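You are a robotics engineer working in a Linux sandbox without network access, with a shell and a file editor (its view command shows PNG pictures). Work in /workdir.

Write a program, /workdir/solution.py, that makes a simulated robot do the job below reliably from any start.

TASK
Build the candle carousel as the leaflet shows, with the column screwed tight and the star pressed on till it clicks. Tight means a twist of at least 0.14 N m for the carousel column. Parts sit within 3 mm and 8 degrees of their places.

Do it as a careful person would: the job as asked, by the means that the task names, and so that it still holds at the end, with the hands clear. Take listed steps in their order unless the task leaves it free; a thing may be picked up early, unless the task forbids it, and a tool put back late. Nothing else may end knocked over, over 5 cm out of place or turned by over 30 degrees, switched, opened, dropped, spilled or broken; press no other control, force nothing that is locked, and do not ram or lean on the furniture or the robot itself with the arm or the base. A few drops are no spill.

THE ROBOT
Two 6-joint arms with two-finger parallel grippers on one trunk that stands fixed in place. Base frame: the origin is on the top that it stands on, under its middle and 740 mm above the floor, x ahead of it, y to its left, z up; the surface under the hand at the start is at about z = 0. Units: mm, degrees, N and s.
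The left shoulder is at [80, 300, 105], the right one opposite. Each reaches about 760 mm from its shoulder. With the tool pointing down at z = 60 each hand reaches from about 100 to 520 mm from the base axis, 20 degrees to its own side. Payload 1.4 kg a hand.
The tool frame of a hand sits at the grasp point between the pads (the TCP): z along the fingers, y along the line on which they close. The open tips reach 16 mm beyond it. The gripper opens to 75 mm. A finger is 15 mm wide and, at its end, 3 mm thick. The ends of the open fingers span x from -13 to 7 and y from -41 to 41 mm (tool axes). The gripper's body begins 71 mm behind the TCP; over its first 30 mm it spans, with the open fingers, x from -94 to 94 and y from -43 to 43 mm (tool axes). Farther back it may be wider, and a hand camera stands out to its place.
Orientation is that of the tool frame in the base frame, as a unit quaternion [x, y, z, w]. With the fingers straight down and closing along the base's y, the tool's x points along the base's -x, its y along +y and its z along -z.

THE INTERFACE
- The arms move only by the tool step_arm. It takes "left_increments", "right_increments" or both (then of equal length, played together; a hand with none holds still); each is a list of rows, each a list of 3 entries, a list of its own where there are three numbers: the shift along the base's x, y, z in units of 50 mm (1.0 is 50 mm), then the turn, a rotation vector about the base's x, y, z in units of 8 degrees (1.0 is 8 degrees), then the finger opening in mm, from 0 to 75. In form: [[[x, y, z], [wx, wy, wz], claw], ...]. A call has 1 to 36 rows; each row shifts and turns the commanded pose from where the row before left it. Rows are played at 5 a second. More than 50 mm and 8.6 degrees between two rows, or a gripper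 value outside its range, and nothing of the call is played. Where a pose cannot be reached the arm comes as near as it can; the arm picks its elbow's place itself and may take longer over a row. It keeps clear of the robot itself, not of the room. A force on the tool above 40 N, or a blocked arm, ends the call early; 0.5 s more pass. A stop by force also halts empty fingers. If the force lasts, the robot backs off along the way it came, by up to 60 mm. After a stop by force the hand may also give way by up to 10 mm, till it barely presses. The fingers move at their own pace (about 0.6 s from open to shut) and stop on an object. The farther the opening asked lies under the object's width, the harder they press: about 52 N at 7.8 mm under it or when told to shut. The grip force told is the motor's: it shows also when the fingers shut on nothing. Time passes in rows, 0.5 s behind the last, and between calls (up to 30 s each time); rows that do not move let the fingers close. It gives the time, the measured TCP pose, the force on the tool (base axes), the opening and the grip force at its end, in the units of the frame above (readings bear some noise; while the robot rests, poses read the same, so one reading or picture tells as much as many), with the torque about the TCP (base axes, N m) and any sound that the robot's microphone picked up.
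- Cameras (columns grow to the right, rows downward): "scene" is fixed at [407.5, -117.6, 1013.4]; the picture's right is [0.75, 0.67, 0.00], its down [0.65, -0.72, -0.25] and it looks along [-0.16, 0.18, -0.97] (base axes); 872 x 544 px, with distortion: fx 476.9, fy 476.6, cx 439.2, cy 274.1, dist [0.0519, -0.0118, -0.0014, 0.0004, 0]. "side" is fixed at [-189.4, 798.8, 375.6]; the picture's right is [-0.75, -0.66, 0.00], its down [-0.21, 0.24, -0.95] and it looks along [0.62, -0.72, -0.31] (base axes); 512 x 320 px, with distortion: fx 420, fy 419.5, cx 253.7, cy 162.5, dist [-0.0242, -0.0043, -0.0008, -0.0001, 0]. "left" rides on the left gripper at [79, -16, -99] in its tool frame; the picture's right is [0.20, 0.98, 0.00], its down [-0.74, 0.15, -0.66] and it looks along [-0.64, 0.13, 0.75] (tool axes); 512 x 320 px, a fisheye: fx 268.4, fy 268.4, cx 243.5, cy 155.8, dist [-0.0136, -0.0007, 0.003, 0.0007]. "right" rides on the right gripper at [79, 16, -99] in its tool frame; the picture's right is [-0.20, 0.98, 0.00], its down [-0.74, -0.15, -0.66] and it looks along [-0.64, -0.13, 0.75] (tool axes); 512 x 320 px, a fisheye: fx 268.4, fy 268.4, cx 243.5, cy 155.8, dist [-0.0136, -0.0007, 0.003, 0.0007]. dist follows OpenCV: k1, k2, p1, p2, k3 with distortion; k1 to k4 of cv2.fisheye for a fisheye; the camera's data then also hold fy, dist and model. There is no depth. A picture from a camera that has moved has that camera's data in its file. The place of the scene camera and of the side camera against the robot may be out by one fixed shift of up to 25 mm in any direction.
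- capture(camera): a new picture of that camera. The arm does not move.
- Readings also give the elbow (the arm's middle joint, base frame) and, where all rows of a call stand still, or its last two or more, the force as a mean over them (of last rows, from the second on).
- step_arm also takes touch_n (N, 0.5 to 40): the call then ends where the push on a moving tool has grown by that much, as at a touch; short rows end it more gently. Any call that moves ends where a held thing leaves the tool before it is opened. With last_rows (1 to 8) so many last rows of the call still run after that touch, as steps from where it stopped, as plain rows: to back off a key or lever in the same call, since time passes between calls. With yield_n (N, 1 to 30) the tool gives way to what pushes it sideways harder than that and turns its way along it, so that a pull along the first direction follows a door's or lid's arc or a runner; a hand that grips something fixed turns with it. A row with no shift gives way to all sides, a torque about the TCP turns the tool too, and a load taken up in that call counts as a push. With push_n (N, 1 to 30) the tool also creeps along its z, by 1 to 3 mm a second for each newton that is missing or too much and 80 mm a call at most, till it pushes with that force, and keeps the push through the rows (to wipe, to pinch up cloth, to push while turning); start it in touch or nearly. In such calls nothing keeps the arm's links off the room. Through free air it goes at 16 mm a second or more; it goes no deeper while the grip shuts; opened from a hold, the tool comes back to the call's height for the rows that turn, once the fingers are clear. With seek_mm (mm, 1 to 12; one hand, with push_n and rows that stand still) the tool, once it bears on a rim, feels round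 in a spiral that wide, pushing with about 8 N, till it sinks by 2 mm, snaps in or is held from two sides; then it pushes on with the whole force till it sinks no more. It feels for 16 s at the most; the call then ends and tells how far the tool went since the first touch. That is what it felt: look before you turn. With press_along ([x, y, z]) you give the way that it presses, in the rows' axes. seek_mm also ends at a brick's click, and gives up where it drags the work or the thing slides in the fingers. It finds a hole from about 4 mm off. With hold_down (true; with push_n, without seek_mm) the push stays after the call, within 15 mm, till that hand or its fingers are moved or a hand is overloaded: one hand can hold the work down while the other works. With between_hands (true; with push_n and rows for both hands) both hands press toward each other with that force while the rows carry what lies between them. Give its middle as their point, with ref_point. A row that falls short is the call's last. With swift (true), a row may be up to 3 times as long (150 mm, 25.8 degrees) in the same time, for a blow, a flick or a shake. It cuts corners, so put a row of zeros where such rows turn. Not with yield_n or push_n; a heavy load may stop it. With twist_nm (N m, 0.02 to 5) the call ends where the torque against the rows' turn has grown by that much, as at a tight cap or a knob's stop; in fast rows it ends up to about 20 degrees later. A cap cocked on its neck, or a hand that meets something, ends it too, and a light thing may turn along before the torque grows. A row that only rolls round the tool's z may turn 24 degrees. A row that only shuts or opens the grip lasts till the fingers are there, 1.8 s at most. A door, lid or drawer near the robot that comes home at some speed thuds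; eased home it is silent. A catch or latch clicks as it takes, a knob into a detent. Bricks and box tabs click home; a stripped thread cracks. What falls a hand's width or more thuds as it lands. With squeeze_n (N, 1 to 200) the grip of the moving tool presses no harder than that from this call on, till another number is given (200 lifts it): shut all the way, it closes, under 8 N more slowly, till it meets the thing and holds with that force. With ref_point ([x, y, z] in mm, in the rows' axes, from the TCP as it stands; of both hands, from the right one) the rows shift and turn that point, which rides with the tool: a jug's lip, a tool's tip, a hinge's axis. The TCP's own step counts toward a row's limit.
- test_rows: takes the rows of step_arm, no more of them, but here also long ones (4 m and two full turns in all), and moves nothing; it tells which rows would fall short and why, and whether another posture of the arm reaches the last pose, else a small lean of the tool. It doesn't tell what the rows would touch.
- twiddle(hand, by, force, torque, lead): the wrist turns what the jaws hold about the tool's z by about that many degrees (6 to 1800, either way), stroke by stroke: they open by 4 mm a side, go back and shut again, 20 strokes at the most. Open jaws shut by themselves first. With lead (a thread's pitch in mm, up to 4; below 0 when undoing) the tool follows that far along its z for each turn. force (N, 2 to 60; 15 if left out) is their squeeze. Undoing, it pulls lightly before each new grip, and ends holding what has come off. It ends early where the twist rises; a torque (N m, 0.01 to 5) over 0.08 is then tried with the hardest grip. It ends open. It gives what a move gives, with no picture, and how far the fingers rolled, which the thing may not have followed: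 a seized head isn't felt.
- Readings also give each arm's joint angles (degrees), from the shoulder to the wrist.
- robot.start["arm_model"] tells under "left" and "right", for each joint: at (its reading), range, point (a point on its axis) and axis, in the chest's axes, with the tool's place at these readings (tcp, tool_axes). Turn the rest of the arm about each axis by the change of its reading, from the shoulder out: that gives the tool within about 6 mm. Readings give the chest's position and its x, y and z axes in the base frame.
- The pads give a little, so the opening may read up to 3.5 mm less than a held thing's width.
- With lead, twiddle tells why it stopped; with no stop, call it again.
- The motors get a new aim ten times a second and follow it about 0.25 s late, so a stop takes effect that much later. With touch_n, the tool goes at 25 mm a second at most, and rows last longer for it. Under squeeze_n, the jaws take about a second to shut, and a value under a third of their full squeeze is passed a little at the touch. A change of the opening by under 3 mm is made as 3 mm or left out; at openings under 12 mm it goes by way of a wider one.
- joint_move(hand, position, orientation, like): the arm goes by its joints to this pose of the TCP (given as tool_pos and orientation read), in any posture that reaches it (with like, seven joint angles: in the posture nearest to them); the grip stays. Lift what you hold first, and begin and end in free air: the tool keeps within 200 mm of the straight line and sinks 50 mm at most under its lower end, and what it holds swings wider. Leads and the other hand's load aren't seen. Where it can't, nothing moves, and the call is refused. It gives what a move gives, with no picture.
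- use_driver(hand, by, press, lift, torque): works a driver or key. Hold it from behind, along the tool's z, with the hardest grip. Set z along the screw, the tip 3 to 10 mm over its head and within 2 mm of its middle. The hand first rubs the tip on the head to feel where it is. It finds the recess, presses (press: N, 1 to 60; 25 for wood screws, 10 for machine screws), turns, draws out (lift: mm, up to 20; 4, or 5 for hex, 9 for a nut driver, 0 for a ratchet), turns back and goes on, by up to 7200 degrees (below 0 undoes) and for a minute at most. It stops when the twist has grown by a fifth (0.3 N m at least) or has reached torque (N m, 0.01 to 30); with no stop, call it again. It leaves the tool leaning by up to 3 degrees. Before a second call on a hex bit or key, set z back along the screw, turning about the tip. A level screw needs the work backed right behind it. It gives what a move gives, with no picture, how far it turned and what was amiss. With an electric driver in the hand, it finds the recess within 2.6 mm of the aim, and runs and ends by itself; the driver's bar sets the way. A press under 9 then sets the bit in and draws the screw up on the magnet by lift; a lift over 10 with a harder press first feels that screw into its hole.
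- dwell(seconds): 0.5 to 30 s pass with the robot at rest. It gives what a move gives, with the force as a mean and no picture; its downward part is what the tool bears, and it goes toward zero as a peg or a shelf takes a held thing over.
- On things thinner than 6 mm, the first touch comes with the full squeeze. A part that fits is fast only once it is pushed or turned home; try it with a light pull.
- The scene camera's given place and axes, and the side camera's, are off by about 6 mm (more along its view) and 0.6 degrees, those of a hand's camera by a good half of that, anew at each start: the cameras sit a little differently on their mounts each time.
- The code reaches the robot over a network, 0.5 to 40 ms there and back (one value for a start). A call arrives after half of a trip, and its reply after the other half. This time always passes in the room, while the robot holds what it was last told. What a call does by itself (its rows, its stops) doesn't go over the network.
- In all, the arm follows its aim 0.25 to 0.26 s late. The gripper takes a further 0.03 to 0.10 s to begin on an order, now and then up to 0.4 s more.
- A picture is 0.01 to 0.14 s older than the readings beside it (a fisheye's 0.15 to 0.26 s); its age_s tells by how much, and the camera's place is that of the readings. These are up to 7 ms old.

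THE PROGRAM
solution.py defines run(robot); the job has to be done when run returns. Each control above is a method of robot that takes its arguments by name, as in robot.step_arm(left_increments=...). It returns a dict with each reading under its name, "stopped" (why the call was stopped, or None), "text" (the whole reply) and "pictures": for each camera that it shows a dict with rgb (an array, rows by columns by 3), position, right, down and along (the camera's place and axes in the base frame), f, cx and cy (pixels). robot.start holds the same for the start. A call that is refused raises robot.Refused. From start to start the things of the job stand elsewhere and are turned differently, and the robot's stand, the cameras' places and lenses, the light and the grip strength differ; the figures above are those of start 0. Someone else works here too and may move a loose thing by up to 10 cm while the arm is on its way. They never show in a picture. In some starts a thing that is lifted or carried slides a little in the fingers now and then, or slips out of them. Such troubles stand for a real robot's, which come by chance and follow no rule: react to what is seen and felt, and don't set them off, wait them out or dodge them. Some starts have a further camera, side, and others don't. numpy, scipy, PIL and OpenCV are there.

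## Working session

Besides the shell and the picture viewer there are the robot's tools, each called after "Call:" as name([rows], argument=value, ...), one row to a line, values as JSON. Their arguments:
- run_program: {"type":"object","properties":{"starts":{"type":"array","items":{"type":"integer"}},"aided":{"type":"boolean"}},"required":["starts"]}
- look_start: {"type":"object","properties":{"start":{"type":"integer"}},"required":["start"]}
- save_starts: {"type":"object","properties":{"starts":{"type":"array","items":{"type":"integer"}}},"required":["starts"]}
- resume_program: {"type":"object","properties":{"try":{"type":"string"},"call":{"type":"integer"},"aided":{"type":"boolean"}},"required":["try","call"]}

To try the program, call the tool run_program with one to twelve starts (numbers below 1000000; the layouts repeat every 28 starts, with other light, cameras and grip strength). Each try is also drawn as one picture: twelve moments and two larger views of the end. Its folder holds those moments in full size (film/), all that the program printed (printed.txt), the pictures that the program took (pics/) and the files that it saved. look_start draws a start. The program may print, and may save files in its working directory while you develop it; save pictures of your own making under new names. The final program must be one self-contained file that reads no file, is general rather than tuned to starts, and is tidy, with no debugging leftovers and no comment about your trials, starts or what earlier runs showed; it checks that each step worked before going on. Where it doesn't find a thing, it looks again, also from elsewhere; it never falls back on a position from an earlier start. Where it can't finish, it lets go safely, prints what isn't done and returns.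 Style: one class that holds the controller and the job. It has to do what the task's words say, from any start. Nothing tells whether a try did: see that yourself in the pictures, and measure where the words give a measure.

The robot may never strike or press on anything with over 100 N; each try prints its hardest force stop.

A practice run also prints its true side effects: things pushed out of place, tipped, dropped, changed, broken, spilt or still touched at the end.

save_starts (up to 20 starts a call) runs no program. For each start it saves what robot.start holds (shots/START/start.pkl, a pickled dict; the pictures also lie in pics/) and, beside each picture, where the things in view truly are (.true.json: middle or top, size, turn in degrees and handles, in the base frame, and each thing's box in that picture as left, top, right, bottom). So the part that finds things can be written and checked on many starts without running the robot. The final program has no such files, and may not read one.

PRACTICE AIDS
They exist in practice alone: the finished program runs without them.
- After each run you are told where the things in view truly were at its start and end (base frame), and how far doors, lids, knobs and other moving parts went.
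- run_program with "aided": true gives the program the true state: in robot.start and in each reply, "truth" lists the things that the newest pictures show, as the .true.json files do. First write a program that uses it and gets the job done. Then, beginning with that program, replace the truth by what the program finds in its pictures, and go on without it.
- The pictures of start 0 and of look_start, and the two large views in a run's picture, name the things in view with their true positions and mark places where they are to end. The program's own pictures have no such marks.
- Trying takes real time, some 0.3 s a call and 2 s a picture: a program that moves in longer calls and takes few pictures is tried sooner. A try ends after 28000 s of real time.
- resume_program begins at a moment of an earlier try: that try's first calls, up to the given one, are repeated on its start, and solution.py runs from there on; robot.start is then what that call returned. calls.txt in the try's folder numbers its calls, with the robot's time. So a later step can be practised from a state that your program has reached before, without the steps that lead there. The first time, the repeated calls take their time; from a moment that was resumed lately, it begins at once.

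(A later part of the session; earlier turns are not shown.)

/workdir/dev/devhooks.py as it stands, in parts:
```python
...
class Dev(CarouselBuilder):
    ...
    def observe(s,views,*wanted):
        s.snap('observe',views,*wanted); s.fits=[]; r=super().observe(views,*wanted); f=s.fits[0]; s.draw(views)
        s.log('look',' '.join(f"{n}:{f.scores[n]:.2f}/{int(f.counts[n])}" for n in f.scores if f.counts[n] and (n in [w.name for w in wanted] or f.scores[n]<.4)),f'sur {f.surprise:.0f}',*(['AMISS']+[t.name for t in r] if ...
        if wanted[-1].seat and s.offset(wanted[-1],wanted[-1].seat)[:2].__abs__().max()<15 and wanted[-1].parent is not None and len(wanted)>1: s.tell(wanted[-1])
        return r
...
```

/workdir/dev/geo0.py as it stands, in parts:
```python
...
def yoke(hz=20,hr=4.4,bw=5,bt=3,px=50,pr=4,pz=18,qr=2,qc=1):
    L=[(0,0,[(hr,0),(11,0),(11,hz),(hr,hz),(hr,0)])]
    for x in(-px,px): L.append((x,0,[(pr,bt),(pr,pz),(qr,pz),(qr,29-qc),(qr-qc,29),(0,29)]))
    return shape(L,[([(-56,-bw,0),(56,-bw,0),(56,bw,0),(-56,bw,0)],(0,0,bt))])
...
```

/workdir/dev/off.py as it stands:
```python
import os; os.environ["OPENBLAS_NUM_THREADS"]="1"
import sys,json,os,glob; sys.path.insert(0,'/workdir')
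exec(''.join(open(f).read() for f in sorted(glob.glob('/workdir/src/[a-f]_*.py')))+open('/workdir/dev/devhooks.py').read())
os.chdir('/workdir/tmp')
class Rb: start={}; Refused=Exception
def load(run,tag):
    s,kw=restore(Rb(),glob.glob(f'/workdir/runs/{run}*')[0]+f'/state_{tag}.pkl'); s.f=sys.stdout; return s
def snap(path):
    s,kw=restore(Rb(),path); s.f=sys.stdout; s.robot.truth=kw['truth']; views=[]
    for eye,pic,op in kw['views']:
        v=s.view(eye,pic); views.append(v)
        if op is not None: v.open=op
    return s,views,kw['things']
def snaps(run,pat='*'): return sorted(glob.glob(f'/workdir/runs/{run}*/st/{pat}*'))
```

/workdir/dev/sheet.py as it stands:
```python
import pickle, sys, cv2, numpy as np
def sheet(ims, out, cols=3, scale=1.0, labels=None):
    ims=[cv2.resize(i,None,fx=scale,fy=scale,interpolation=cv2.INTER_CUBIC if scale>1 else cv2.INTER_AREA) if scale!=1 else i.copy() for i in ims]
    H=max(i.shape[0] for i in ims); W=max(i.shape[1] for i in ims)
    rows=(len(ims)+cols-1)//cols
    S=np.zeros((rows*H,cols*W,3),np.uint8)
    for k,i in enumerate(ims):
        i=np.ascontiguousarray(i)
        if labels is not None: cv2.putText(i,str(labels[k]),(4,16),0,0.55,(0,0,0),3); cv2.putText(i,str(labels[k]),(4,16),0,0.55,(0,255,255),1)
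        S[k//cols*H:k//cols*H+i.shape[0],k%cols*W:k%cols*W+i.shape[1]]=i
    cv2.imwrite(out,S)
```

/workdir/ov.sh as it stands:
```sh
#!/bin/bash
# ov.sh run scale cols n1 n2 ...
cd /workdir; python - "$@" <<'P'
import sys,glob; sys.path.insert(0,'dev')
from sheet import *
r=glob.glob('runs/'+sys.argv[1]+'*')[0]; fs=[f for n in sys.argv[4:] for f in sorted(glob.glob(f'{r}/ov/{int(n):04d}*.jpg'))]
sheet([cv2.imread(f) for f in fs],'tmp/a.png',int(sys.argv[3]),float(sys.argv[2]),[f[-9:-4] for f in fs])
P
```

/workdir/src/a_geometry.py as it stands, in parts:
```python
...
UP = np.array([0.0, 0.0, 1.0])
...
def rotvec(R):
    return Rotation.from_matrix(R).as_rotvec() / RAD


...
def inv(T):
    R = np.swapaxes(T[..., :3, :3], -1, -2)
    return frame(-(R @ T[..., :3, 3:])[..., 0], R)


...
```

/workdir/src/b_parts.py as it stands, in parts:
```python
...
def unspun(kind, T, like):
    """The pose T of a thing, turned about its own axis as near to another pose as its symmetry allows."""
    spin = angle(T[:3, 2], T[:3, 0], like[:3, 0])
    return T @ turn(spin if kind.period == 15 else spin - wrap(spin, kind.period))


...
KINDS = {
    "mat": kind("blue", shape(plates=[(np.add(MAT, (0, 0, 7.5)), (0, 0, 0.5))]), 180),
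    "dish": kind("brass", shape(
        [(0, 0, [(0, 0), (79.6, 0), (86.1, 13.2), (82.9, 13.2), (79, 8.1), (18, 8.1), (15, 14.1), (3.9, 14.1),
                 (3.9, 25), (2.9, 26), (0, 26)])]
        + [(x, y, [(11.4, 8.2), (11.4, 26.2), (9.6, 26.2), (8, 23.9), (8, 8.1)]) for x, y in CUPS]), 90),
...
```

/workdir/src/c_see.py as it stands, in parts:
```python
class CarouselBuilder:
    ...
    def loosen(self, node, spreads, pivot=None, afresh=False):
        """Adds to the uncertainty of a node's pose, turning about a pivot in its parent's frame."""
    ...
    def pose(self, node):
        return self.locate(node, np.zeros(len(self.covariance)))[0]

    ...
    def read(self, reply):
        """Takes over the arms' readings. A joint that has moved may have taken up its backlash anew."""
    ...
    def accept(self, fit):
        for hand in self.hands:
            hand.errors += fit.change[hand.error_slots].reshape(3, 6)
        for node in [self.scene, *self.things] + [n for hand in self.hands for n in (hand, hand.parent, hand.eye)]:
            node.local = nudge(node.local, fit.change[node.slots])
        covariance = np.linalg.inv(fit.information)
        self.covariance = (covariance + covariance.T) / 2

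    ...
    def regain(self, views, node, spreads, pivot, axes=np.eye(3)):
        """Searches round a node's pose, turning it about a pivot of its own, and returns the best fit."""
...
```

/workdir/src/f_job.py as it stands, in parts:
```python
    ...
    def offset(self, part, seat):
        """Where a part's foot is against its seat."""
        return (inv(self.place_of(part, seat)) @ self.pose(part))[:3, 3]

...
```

```bash
cd /workdir; awk '/CHECKPOINT bell2_0/{p=1} p' runs/032_start24/log.txt | sed 's/\.0\([] ,]\)/\1/g; s/  */ /g' | cut -c1-190 | sed -n 12,62p
```

```text
 537 186 look bell 2:0.77/177 sur 2
 538 186 grip bell 2 gap 12.7 pad in part [ 0.2 0.2 21.8]
 538 186 > lift right hand
 540 186 look bell 2:0.87/134 yoke:0.36/101 sur 1
 540 186 > come_over right hand
 542 186 look bell 2:0.72/134 sur 1
 545 187 look dish:0.61/365 yoke:0.66/296 sur 3
 545 187 offset [-0.4 -0.3 0.7] rot [-0.5 3.2 -2.4] F [('yoke', [361, 117, 137], -112, 3)]
 546 187 > insert right hand
 548 187 look yoke:0.59/294 bell 2:0.78/193 sur 4
 548 187 offset [-2.5 -3.5 32.1] rot [-0.5 0.6 0. ] F [3.3 3.2 3.1] [('bell', [380, 164, 139], -157, 3), ('bell', [342, 70, 177], 155, 4)]
 550 187 trim [ 1.1 2.5 -5.5 0.9 -0.8 0. ] -> [-0.2 -0.5 -0.1 0.4 -0.6 0.2] 2
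 552 188 look yoke:0.62/253 bell 2:0.75/193 sur 1
 552 188 offset [-0.2 -0.4 18.9] rot [ 0.2 0.1 -0. ] F [1.4 1.7 2.3] [('bell', [380, 164, 139], -157, 3), ('bell', [343, 72, 163], 155, 3)]
 552 188 trim [-0.7 -0.9 -0.4 0.4 -0.5 0. ] -> 0
 555 189 look yoke:0.35/202 bell 2:0.77/192 bell:0.17/153 sur 2
 555 189 offset [1.4 1.5 5.5] rot [-0.3 0.7 0. ] F [-4.2 -4.1 -3.4] [('bell', [379, 163, 145], -157, 4), ('bell', [344, 73, 150], 155, 4)]
 555 189 > lower right hand
 558 190 look yoke:0.37/196 bell 2:0.76/191 bell:0.15/147 sur 2
 558 190 offset [2.5 1.5 6.3] rot [ 0.5 -1. 0. ] F [-2.5 -2. -1.3] [('bell', [378, 163, 145], -156, 4), ('bell', [344, 73, 150], 158, 2)]
 561 191 look yoke:0.41/206 bell 2:0.74/190 bell:0.11/134 sur 4
 561 191 offset [4. 2.3 8.1] rot [-0.7 0.1 0. ] F [-3.1 -2. -1.9] [('bell', [378, 164, 145], -155, 4), ('bell', [346, 74, 150], 161, 2)]
 564 192 look yoke:0.56/214 bell 2:0.73/188 sur 10
 564 192 offset [ 4.3 3.4 10.2] rot [-1.3 -0.3 -0. ] F [-5.1 -4.4 -3.2] [('bell', [377, 164, 145], -155, 4), ('bell', [346, 74, 150], 164, 2)]
 567 193 look yoke:0.59/215 bell 2:0.74/189 sur 2
 567 193 offset [ 4. 4.1 11. ] rot [ 0.3 -1.3 0. ] F [0.4 0. 2.7] [('bell', [377, 164, 145], -154, 4), ('bell', [346, 73, 150], 166, 4)]
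 570 194 look yoke:0.62/222 bell 2:0.70/191 sur 5
 570 194 offset [ 3.8 4.1 10.8] rot [-1. 0.1 0. ] F [-1.2 -1.2 1.4] [('bell', [376, 164, 145], -154, 4), ('bell', [347, 74, 150], 167, 1)]
 573 195 look yoke:0.66/230 bell 2:0.73/195 sur 1
 573 195 offset [ 4.2 4.2 11. ] rot [ 0.9 -1.3 0. ] F [-1.1 -1.1 -0.4] [('bell', [376, 164, 145], -153, 4), ('bell', [347, 73, 150], 166, 5)]
 576 195 look yoke:0.64/241 bell 2:0.69/193 sur 2
 576 195 offset [ 4.4 4.3 11. ] rot [ 0.8 -1.4 0. ] F [1.1 1. 2.7] [('bell', [376, 164, 145], -153, 4), ('bell', [348, 73, 150], 166, 4)]
 579 196 look yoke:0.63/251 bell 2:0.69/193 sur 2
 579 196 offset [ 4.3 4.3 11. ] rot [ 0.6 -1.6 0. ] F [-0.9 -0.6 0.4] [('bell', [375, 165, 145], -152, 4), ('bell', [349, 73, 150], 165, 5)]
 582 197 look yoke:0.64/268 bell 2:0.73/194 sur 1
 582 197 offset [ 4.2 4.2 11.2] rot [ 0.9 -1.9 0. ] F [-0.7 -1.5 0.7] [('bell', [374, 165, 145], -151, 4), ('bell', [349, 73, 150], 163, 5)]
 582 197 > release right hand yoke
 586 198 look yoke:0.45/230 bell 2:0.26/221 bell:0.20/146 sur 4 AMISS bell 2
 586 198 offset [ 4.2 4.2 11.2] rot [ 0.9 -1.9 0. ] F [('bell', [375, 166, 141], -151, 0), ('bell', [350, 74, 148], 162, 52)]
 586 200 recover bell 2 False [0.27 0.27 0.23] 212 moved [0. 0. 0.] [0. 0. 0.]
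 586 200 !! RuntimeError('the bell 2 is not where it was') 
 586 200 > back_off
 586 200 > mount bell 2
 586 200 > find bell 2
 590 201 look bell 2:0.12/111 bell:0.19/114 yoke:0.39/152 sur 6 AMISS bell 2
 590 201 recover bell 2 False [0.13 0.19 0.15] 109 moved [0. 0. 0.] [0. 0. 0.]
 590 201 > find yoke
 592 202 look yoke:0.41/144 bell:0.23/99 sur 3
 595 203 look bell 2:0.24/105 bell:0.39/76 sur 2 AMISS bell 2
 595 203 recover bell 2 False [0.24 0.24 0.18] 108 moved [0. 0. 0.] [0. 0. 0.]
 595 207 hunt bell 2 right False [0.4 0.23 0.18 0.21 0.3 ] [354. 71. 152.] yaw 14 tilt 4 TRUE ([350, 74, 148], 162, 52)
```

```bash
cd /workdir; ./ov.sh 032_start9 0.75 2 482 483 485 486; cp tmp/a.png tmp/b.png; ./ov.sh 032_start24 0.75 2 551 552 554 555 581 582
```

```text
(no output)
```

View /workdir/tmp/b.png

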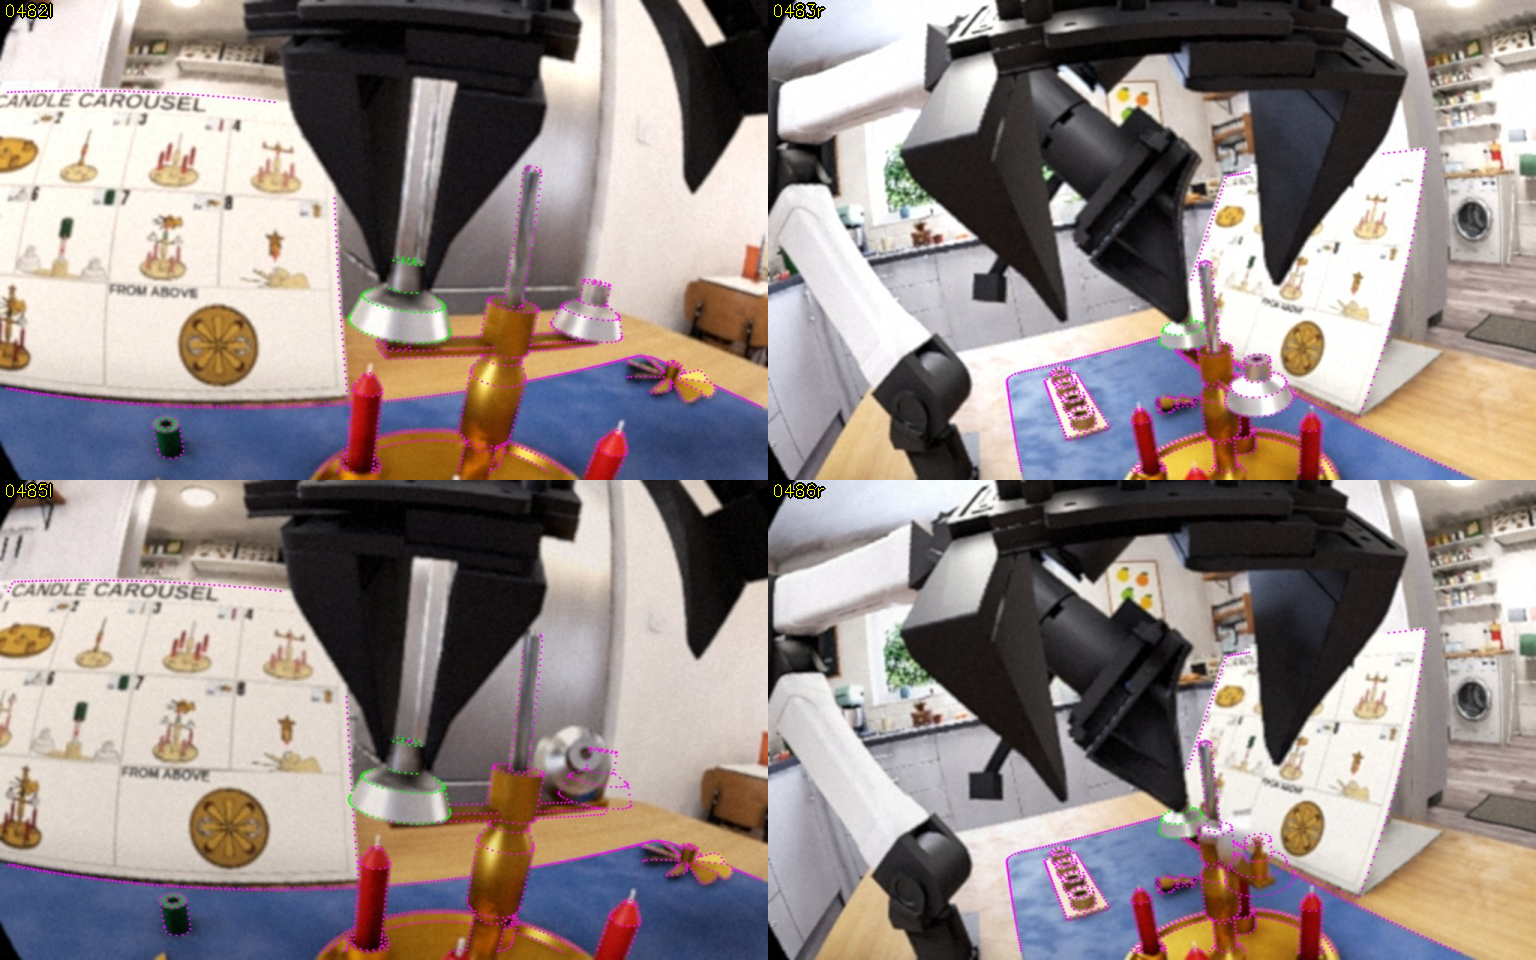

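View /workdir/tmp/a.png

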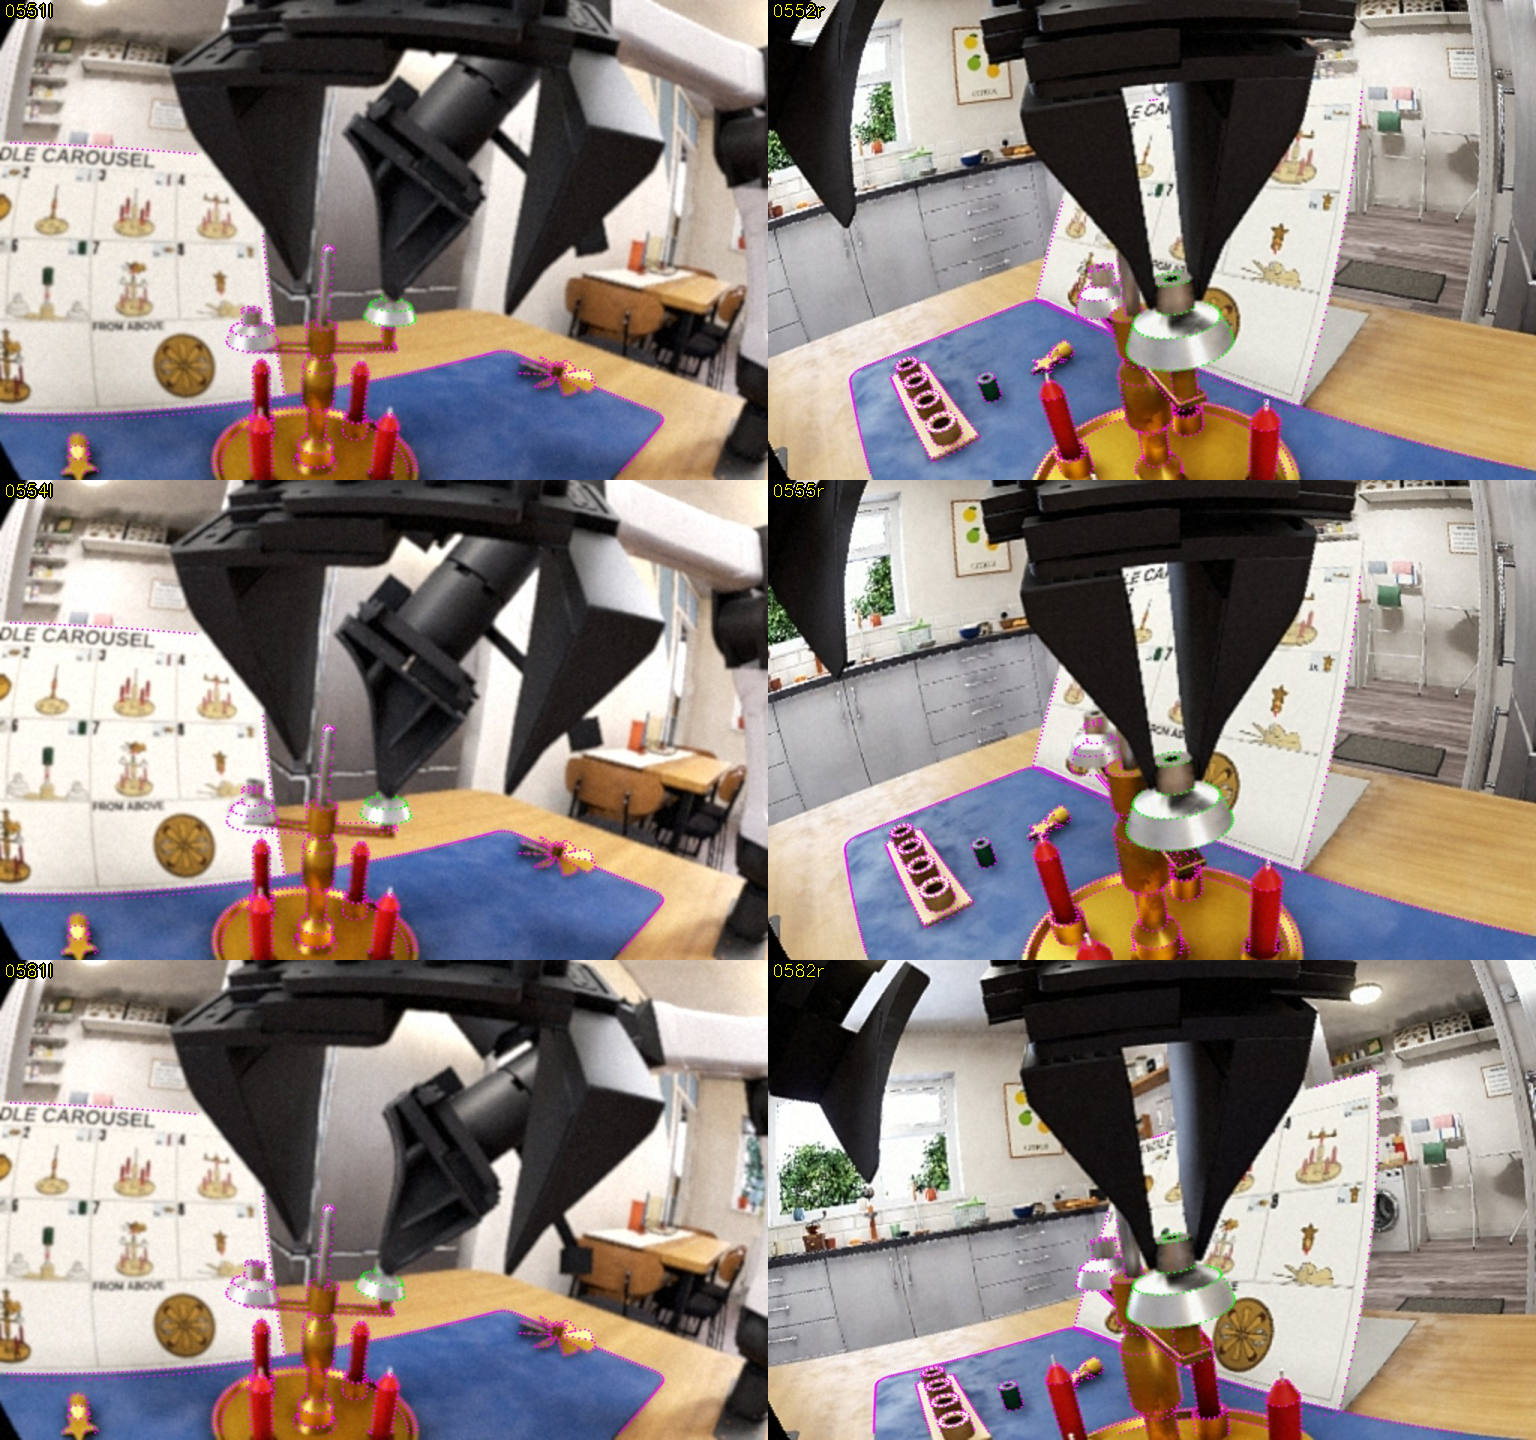

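```bash
cd /workdir; f(){ sed 's/\.0\([] ,]\)/\1/g; s/  */ /g' | cut -c1-170; }; grep -B4 -A22 "held thing left" runs/032_start11/log.txt | grep -v ' trim ' | f | head -34; echo; grep -B3 -A12 "reply.*held thing left" runs/032_start0/log.txt | grep -v ' trim '| f; echo; grep -B8 -A12 "held up: out of reach" runs/032_start0/log.txt | f
```

```text
 52 74 look column:0.60/332 sur 1
 53 74 grip column gap 25.6 pad in part [ 0.7 0.4 79.2]
 53 74 > lift right hand
 54 74 reply ['stopped in row 9 (right hand): the held thing left the tool']
 54 74 !! RuntimeError('the right hand was held up: stopped in row 9 (right hand): the held thing left the tool; the commanded pose is now the measured one') 
 54 74 > back_off
 55 74 > mount column
 55 74 > find column
 58 74 look mat:0.89/250 sur 1
 58 77 hunt column right True [0.74 0.74 0.74 0.74 0.74] [408. -55. 97.] yaw 0 tilt 0 TRUE ([414, -55, 97], -85, 0)
 58 78 plan column left tilt 50 stop None
 58 78 > pick left hand column
 62 78 recover column True [0.61 0.61 0.61] 307 moved [-0. -1. -0.] [-0.1 0.2 0.2]
 62 79 look column:0.61/308 sur 3
 64 79 look column:0.55/342 sur 2
 68 79 look column:0.61/338 sur 0
 69 79 grip column gap 25.6 pad in part [ 0.1 -0.2 79.7]
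 69 79 > lift left hand
 71 79 look column:0.58/309 sur 2
 71 79 > come_over left hand
 73 80 look column:0.47/305 sur 0
 76 81 look dish:0.66/1744 sur 2
 77 81 > insert left hand
 79 82 look dish:0.63/1244 column:0.59/462 collar:0.25/9 sur 2
 79 82 offset [-3.8 3.5 15.6] rot [ 1.2 1. -0. ] F [ 2.4 -1.5 0. ] [('column', [341, 91, 131], -62, 1)]

 382 148 > lift left hand
 384 148 look yoke:0.80/322 sur 3
 384 148 > come_over left hand
 385 148 reply ['stopped in row 6 (left hand): the held thing left the tool']
 385 148 !! RuntimeError('the left hand was held up: stopped in row 6 (left hand): the held thing left the tool; the commanded pose is now the measured one') 
 385 148 > back_off
 386 148 > mount yoke
 386 148 > find yoke
 390 148 look mat:0.76/203 sur 2
 390 157 hunt yoke right True [0.8 0.81 0.38 0.12 0.07] [277. -94. 23.] yaw 165 tilt 0 TRUE ([274, -95, 23], -15, 0)
 390 157 plan yoke left tilt 28 stop None
 390 157 > pick left hand yoke
 394 158 recover yoke True [0.81 0.82 0.82] 342 moved [-0. 0.7 -0. ] [0.2 0.1 0.3]
 394 158 look yoke:0.82/342 sur 1
 396 158 look yoke:0.79/347 sur 2
 404 158 look yoke:0.80/365 sur 1
 405 158 grip yoke gap 21.2 pad in part [ 0.2 -0.4 14.3]
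 405 158 > lift left hand
 406 158 reply ['stopped in row 8 (left hand): the held thing left the tool']
 406 158 !! RuntimeError('the left hand was held up: stopped in row 8 (left hand): the held thing left the tool; the commanded pose is now the measured one') 
 406 158 > back_off
 407 158 > mount yoke
 407 158 > find yoke
 411 159 look mat:0.83/193 sur 2
 411 164 hunt yoke right True [0.77 0.77 0.77 0.39 0.32] [275. -90. 22.] yaw 167 tilt 0 TRUE ([272, -91, 23], -13, 0)
 411 165 plan yoke left tilt 35 stop None
 411 165 > pick left hand yoke
 415 165 recover yoke True [0.81 0.81 0.81] 330 moved [-0.8 0.4 -0. ] [ 0. -0. 0.4]
 415 166 look yoke:0.81/330 sur 2
 417 166 look yoke:0.73/370 candle 2:0.34/9 sur 2

 736 247 offset [ 0.1 -0.1 0.1] rot [-0.1 -0. -0. ] F [('column', [317, 100, 111], -60, 0)]
 736 247 > lower right hand
 739 248 look column:0.57/58 star:0.62/202 collar:0.38/8 sur 8
 739 248 offset [-1. -0. 1.3] rot [-0.2 -0.1 0.2] F [-0.5 -1.2 0.5] [('star', [317, 100, 216], -171, 1)]
 739 248 > click right hand star
 743 248 reply ['right hand out of reach, approached as far as the arm can: row 1 (row 1: the arm would meet the other arm; short by 12 mm and 3 degrees)', 'heard: snap']
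 744 248 > release right hand column
 746 248 reply ['right hand out of reach, approached as far as the arm can: row 1 (row 1: the arm would meet the other arm; short by 20 mm and 5 degrees)']
 746 248 !! RuntimeError('the right hand was held up: out of reach') 
 746 248 > inspect
 750 249 look dish:0.64/462 star:0.59/78 wheel:0.26/188 collar:0.29/9 bell 2:0.62/67 bell:0.69/82 yoke:0.66/84 candle 4:0.53/51 candle 3:0.77/42 candle 2:0.72/41 column:0
 750 249 offset [ 0.1 -0.1 0.1] rot [-0.1 -0. -0. ] F [('column', [317, 100, 111], -60, 0)]
 753 249 look dish:0.65/508 star:0.54/86 wheel:0.40/192 collar:0.34/10 bell 2:0.40/51 bell:0.62/84 yoke:0.62/82 candle 4:0.83/41 candle 2:0.72/52 candle:0.77/41 column:0.
 753 249 offset [ 0.1 -0.1 0.1] rot [-0.1 -0. -0. ] F [('column', [317, 100, 111], -60, 0)]
 753 249 > back_off
 754 250 > back_off
 755 250 END []
```

```bash
cd /workdir; cat > tmp/b1.py <<'P'
exec(open('/workdir/dev/off.py').read())
def tilt(s):
    M=inv(s.pose(s.column))@s.pose(s.yoke); return rotvec(unspun(KINDS['column'],M,np.eye(4))[:3,:3]).round(1), M[:3,3].round(1)
for run,n in (('032_start24','0555'),('032_start9','0483'),('032_start9','0486'),('032_start24','0552')):
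  for sd in (0,2,4):
    s,views,things=snap(snaps(run,n+'*observe')[0]); s.draw=lambda *a:None; s.f=open('/dev/null','w')
    t0=tilt(s); s.loosen(s.yoke,(0.01,0.01,0.01,sd,sd,sd),s.yoke.local[:3,3]+10*UP)
    s.observe(views,*things); f=s.fits[0]
    print(run,n,sd,t0[0],'->',*tilt(s),{k:round(float(f.scores[k]),2) for k in('yoke','bell','bell 2')},s.offset(things[-1],things[-1].seat).round(1))
  s,views,things=snap(snaps(run,n+'*observe')[0]); s.draw=lambda *a:None; s.f=open('/dev/null','w')
  s.loosen(s.yoke,(0.01,0.01,0.01,4,4,4),s.yoke.local[:3,3]+10*UP)
  fit=s.regain(views,s.yoke,(1,1,1,4,4,4),10*UP); s.accept(fit); s.observe(views,*things); f=s.fits[0]
  print('   regain ->',*tilt(s),{k:round(float(f.scores[k]),2) for k in('yoke','bell','bell 2')},s.offset(things[-1],things[-1].seat).round(1))
P
python tmp/b1.py; for r in 032_start0 032_start11 032_start24 032_start9 026_start32; do echo $r; awk '/CHECKPOINT bell_0/{p=1} /inspect|CHECKPOINT collar/{p=0} p' runs/$r/log.txt | grep -e "offset.*bell" -e '> lower' -e '> release'| sed 's/\.0\([] ,]\)/\1/g; s/  */ /g; s/(.bell., //g; s/rot.*F/F/' | cut -c1-130 | head -16; done
```

```text
032_start24 0555 0 [-3.2 -0.4  0. ] -> [-3.  -0.5  0. ] [  0.4  -0.4 100.7] {'yoke': 0.35, 'bell': 0.17, 'bell 2': 0.77} [1.4 1.5 5.5]
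032_start24 0555 2 [-3.2 -0.4  0. ] -> [-1.8 -1.3  0. ] [  0.5  -0.2 100.7] {'yoke': 0.39, 'bell': 0.17, 'bell 2': 0.77} [1.9 1.2 6.5]
032_start24 0555 4 [-3.2 -0.4  0. ] -> [-0.1 -2.   0. ] [  0.6   0.1 100.7] {'yoke': 0.4, 'bell': 0.19, 'bell 2': 0.77} [1.6 1.5 7.9]
   regain -> [ 3.3 -0.2 -0. ] [  0.3   0.6 100.8] {'yoke': 0.64, 'bell': 0.56, 'bell 2': 0.77} [ 1.5  2.2 10.7]
032_start9 0483 0 [ 1.8 -0.4 -0. ] -> [ 1.2 -0.7 -0. ] [  0.3   0.  100.4] {'yoke': 0.55, 'bell': 0.62, 'bell 2': 0.58} [ 0.2 -0.2  4.5]
032_start9 0483 2 [ 1.8 -0.4 -0. ] -> [ 1.2 -1.  -0. ] [  0.4  -0.1 100.4] {'yoke': 0.55, 'bell': 0.62, 'bell 2': 0.58} [ 0.2 -0.   4.5]
032_start9 0483 4 [ 1.8 -0.4 -0. ] -> [ 1.1 -1.2 -0. ] [  0.4  -0.1 100.4] {'yoke': 0.55, 'bell': 0.62, 'bell 2': 0.58} [0.2 0.  4.6]
   regain -> [ 1.2 -1.4 -0. ] [  0.4  -0.  100.4] {'yoke': 0.55, 'bell': 0.61, 'bell 2': 0.58} [0.  0.2 4.5]
032_start9 0486 0 [ 1.3 -0.7 -0. ] -> [ 1.2 -0.5 -0. ] [  0.3   0.1 100.4] {'yoke': 0.29, 'bell': 0.13, 'bell 2': 0.56} [ 0.7  0.8 -2. ]
032_start9 0486 2 [ 1.3 -0.7 -0. ] -> [ 1.3 -0.3 -0. ] [  0.3   0.2 100.4] {'yoke': 0.28, 'bell': 0.13, 'bell 2': 0.55} [ 0.7  0.6 -2.1]
032_start9 0486 4 [ 1.3 -0.7 -0. ] -> [ 1.3 -0.3 -0. ] [  0.3   0.2 100.3] {'yoke': 0.27, 'bell': 0.12, 'bell 2': 0.56} [ 0.8  0.5 -2.1]
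   regain -> [-2.1 -1.4  0. ] [  0.6  -0.5 100.5] {'yoke': 0.47, 'bell': 0.15, 'bell 2': 0.56} [0.7 1.4 0.7]
032_start24 0552 0 [-3.2 -0.4  0. ] -> [-3.2 -0.4  0. ] [  0.4  -0.4 100.7] {'yoke': 0.62, 'bell': 0.52, 'bell 2': 0.75} [-0.2 -0.4 18.9]
032_start24 0552 2 [-3.2 -0.4  0. ] -> [-3.2 -0.6  0. ] [  0.4  -0.4 100.7] {'yoke': 0.63, 'bell': 0.52, 'bell 2': 0.75} [-0.1 -0.4 19. ]
032_start24 0552 4 [-3.2 -0.4  0. ] -> [-3.2 -0.6  0. ] [  0.4  -0.4 100.7] {'yoke': 0.62, 'bell': 0.53, 'bell 2': 0.75} [-0.1 -0.4 19. ]
   regain -> [-3.2 -0.7  0. ] [  0.4  -0.4 100.7] {'yoke': 0.63, 'bell': 0.52, 'bell 2': 0.75} [-0.1 -0.4 19. ]
032_start0
 479 178 offset [-4.6 -6.7 34.3] F [-1.5 -3.6 -3. ] [[216, -197, 20], 78, 0), [272, 84, 176], -17, 1)]
 486 179 offset [-0.1 2.9 17.9] F [-0.6 -1. -1.2] [[216, -197, 20], 78, 0), [265, 92, 159], -16, 1)]
 490 180 offset [ 0.2 0.4 19. ] F [1. 2.7 0.5] [[216, -197, 20], 78, 0), [267, 91, 160], -16, 1)]
 497 180 offset [-1.1 0.8 19.5] F [-0.5 0.1 -1.6] [[216, -197, 20], 78, 0), [267, 90, 161], -16, 1)]
 500 181 offset [-0.3 -0.3 2.7] F [-2. -3.4 -2.5] [[216, -197, 20], 78, 0), [268, 91, 144], -16, 2)]
 500 181 > lower right hand
 503 182 offset [ 0.6 1.1 -1.8] F [-0.3 0.2 -0.9] [[216, -197, 20], 78, 0), [266, 93, 139], -15, 1)]
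 503 182 > release right hand yoke
 507 183 offset [ 0.5 0.3 -1.9] F [[216, -197, 20], 78, 0), [267, 93, 139], -14, 4)]
 536 195 offset [-0. -2.7 32.6] F [ 2.8 -1.2 1. ] [[367, 106, 175], 140, 2), [267, 93, 139], -14, 4)]
 542 195 offset [-1. 1.6 19.3] F [-1.1 0.8 -1.8] [[363, 106, 162], 141, 2), [267, 93, 139], -14, 4)]
 545 196 offset [ 0.2 0.7 20.3] F [0.6 0. 0. ] [[364, 107, 163], 142, 2), [267, 93, 139], -14, 4)]
 548 196 offset [ 0.6 -0.9 6.5] F [-1.7 1. -2.4] [[367, 105, 149], 142, 1), [267, 94, 141], -15, 1)]
 548 196 > lower left hand
 551 197 offset [ 3.7 0.9 -0.6] F [ 0. -1.2 1.2] [[366, 108, 141], 146, 1), [268, 92, 142], -13, 0)]
 554 198 offset [ 3.2 0. -0.5] F [-0.1 0.4 -0.8] [[367, 109, 141], 150, 1), [268, 91, 142], -12, 0)]
032_start11
 418 160 offset [ 1.7 -0.4 34.3] F [2.9 4. 2.7] [[196, -214, 20], 40, 0), [328, 44, 175], 76, 1)]
 422 160 offset [ 0.1 -0.1 16.4] F [-1. -0.5 -0.9] [[196, -214, 20], 40, 0), [326, 44, 158], 76, 1)]
 425 161 offset [ 0.1 -0.6 5.1] F [-0.3 -0.2 -0.5] [[196, -214, 20], 40, 0), [326, 44, 146], 77, 1)]
 425 161 > lower right hand
 428 162 offset [ 0.7 -0.6 -1.1] F [ 0.7 -0.7 0.2] [[196, -214, 20], 40, 0), [327, 44, 139], 76, 1)]
 428 162 > release right hand yoke
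 432 162 offset [ 1.1 -0.3 -0.5] F [[196, -214, 20], 40, 0), [327, 43, 139], 76, 4)]
 456 169 offset [ 2.6 -1.5 34.3] F [-3.4 1.4 -3.2] [[367, 134, 178], 78, 2), [327, 43, 139], 76, 4)]
 460 169 offset [-0.1 1.2 18.7] F [ 1.8 -1. 0.9] [[363, 136, 163], 77, 3), [327, 43, 139], 76, 4)]
 463 170 offset [0.4 0.8 5.5] F [-0.4 0.1 -0.5] [[365, 136, 149], 78, 2), [326, 44, 140], 75, 2)]
 463 170 > lower left hand
 466 170 offset [-0.2 0.6 0.3] F [-1.9 2. -2.3] [[364, 136, 141], 76, 2), [326, 44, 142], 75, 0)]
 466 170 > release left hand yoke
 470 171 offset [-0.4 0.7 0.3] F [[364, 136, 141], 76, 0), [326, 44, 141], 75, 0)]
032_start24
 499 174 offset [-4. -1.1 36.1] F [ 0.9 -1.1 0.6] [[377, 160, 177], -159, 1), [367, -44, 20], 147, 0)]
 508 176 offset [ 1.7 0.9 19.5] F [-1.7 0.7 -2.1] [[378, 166, 161], -158, 2), [367, -44, 20], 147, 0)]
 512 177 offset [-0.9 0.4 18.1] F [ 0. 0.1 -0.3] [[377, 163, 159], -159, 1), [367, -44, 20], 147, 0)]
 515 178 offset [-0.3 0.5 18.1] F [-1.6 0.6 -1.8] [[378, 164, 159], -159, 2), [367, -44, 20], 147, 0)]
 518 179 offset [-0.2 0.7 3.5] F [ 0.6 -0.5 -0.3] [[379, 163, 145], -159, 1), [367, -44, 20], 147, 0)]
 518 179 > lower left hand
 521 180 offset [ 1.3 0.7 -0.6] F [0.9 0.7 0.2] [[380, 164, 139], -157, 1), [367, -44, 20], 147, 0)]
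 521 180 > release left hand yoke
 525 181 offset [ 0.6 0.2 -0.1] F [[380, 164, 139], -157, 3), [367, -44, 20], 147, 0)]
 548 187 offset [-2.5 -3.5 32.1] F [3.3 3.2 3.1] [[380, 164, 139], -157, 3), [342, 70, 177], 155, 4)]
 552 188 offset [-0.2 -0.4 18.9] F [1.4 1.7 2.3] [[380, 164, 139], -157, 3), [343, 72, 163], 155, 3)]
 555 189 offset [1.4 1.5 5.5] F [-4.2 -4.1 -3.4] [[379, 163, 145], -157, 4), [344, 73, 150], 155, 4)]
 555 189 > lower right hand
 558 190 offset [2.5 1.5 6.3] F [-2.5 -2. -1.3] [[378, 163, 145], -156, 4), [344, 73, 150], 158, 2)]
 561 191 offset [4. 2.3 8.1] F [-3.1 -2. -1.9] [[378, 164, 145], -155, 4), [346, 74, 150], 161, 2)]
 564 192 offset [ 4.3 3.4 10.2] F [-5.1 -4.4 -3.2] [[377, 164, 145], -155, 4), [346, 74, 150], 164, 2)]
032_start9
 425 204 offset [ 1.9 1.9 39.2] F [ 0.5 -0.8 -1. ] [[157, -238, 20], 51, 0), [293, 102, 180], -27, 1)]
 432 205 offset [ 0.1 -0.7 18.1] F [ 1.8 1.7 -0.3] [[157, -238, 20], 51, 0), [292, 100, 159], -27, 0)]
 435 205 offset [-0.2 -0.4 7.2] F [-1.2 -3.4 -2.1] [[157, -238, 20], 51, 0), [293, 100, 149], -27, 1)]
 435 205 > lower right hand
 438 206 offset [-4.4 -0.5 -1. ] F [2.1 3.3 2.6] [[157, -238, 20], 51, 0), [289, 99, 140], -28, 1)]
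 438 206 > release right hand yoke
 442 207 offset [-2.8 -0.5 0.1] F [[157, -238, 20], 51, 0), [289, 100, 140], -28, 2)]
 473 223 offset [-1.7 -2.1 31.3] F [ 1.1 -0.4 0.4] [[293, 196, 174], 111, 3), [289, 100, 140], -28, 2)]
 477 224 offset [ 1.6 1.8 17. ] F [ 0.8 0.2 -1. ] [[291, 201, 160], 111, 2), [289, 100, 140], -28, 2)]
 480 225 offset [-0.9 2. 19.9] F [-1.3 -0.6 -0.7] [[289, 199, 163], 111, 2), [289, 100, 140], -28, 2)]
 483 226 offset [ 0.2 -0.2 4.5] F [ 0.3 1.1 -0.9] [[294, 199, 147], 111, 3), [288, 100, 141], -30, 1)]
 483 226 > lower left hand
 486 227 offset [ 0.7 0.8 -2. ] F [-0.2 -1.6 1.8] [[292, 200, 141], 113, 2), [241, 134, 68], 178, 115)]
 489 228 offset [ 1.8 0.1 -2.6] F [-1.1 -0.8 -0.3] [[293, 201, 139], 115, 2), [258, 159, 28], -102, 122)]
 489 228 > release left hand yoke
 493 229 offset [ 1.4 -0.5 -2.2] F [[292, 201, 139], 116, 4), [258, 159, 28], -102, 122)]
026_start32
 420 94 offset [-1.3 0.4 32.1] F [-1.7 2.8 -4.8] [[281, 1, 174], 40, 0), [312, -394, 20], 174, 0)]
 424 95 offset [-0.4 0.3 19.9] F [ 0.9 -1. 0.4] [[281, 2, 161], 39, 1), [312, -394, 20], 174, 0)]
 427 95 offset [-0.8 -0. 5.3] F [ 1. -2.2 2.6] [[281, 1, 147], 39, 0), [312, -394, 20], 174, 0)]
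 427 95 > lower left hand
 430 96 offset [-0.2 -0.4 0.3] F [-1.2 2.3 -0.8] [[281, 2, 140], 40, 1), [312, -394, 20], 174, 0)]
 430 96 > release left hand yoke
 434 96 offset [-0.2 -0.2 -0.1] F [[281, 2, 139], 40, 4), [312, -394, 20], 174, 0)]
 455 101 offset [ 1.6 -1.3 29.5] F [3. 2.6 1.9] [[281, 2, 139], 40, 4), [381, -1, 174], -142, 4)]
 459 102 offset [-0.1 -0.2 18.6] F [-0.4 -0.7 -1.3] [[281, 2, 139], 40, 4), [379, -2, 163], -143, 4)]
 462 102 offset [0.4 0.4 7.7] F [1.9 2.7 2.9] [[282, 1, 141], 41, 0), [381, 0, 151], -143, 3)]
 462 102 > lower right hand
 465 103 offset [ 0.5 -1.3 -0.3] F [-2.3 -1.4 -2.3] [[282, 4, 142], 38, 1), [382, -4, 141], -143, 2)]
 465 103 > release right hand yoke
 469 103 offset [ 0.4 -0.6 -0.3] F [[282, 4, 141], 38, 0), [382, -4, 141], -143, 0)]
```

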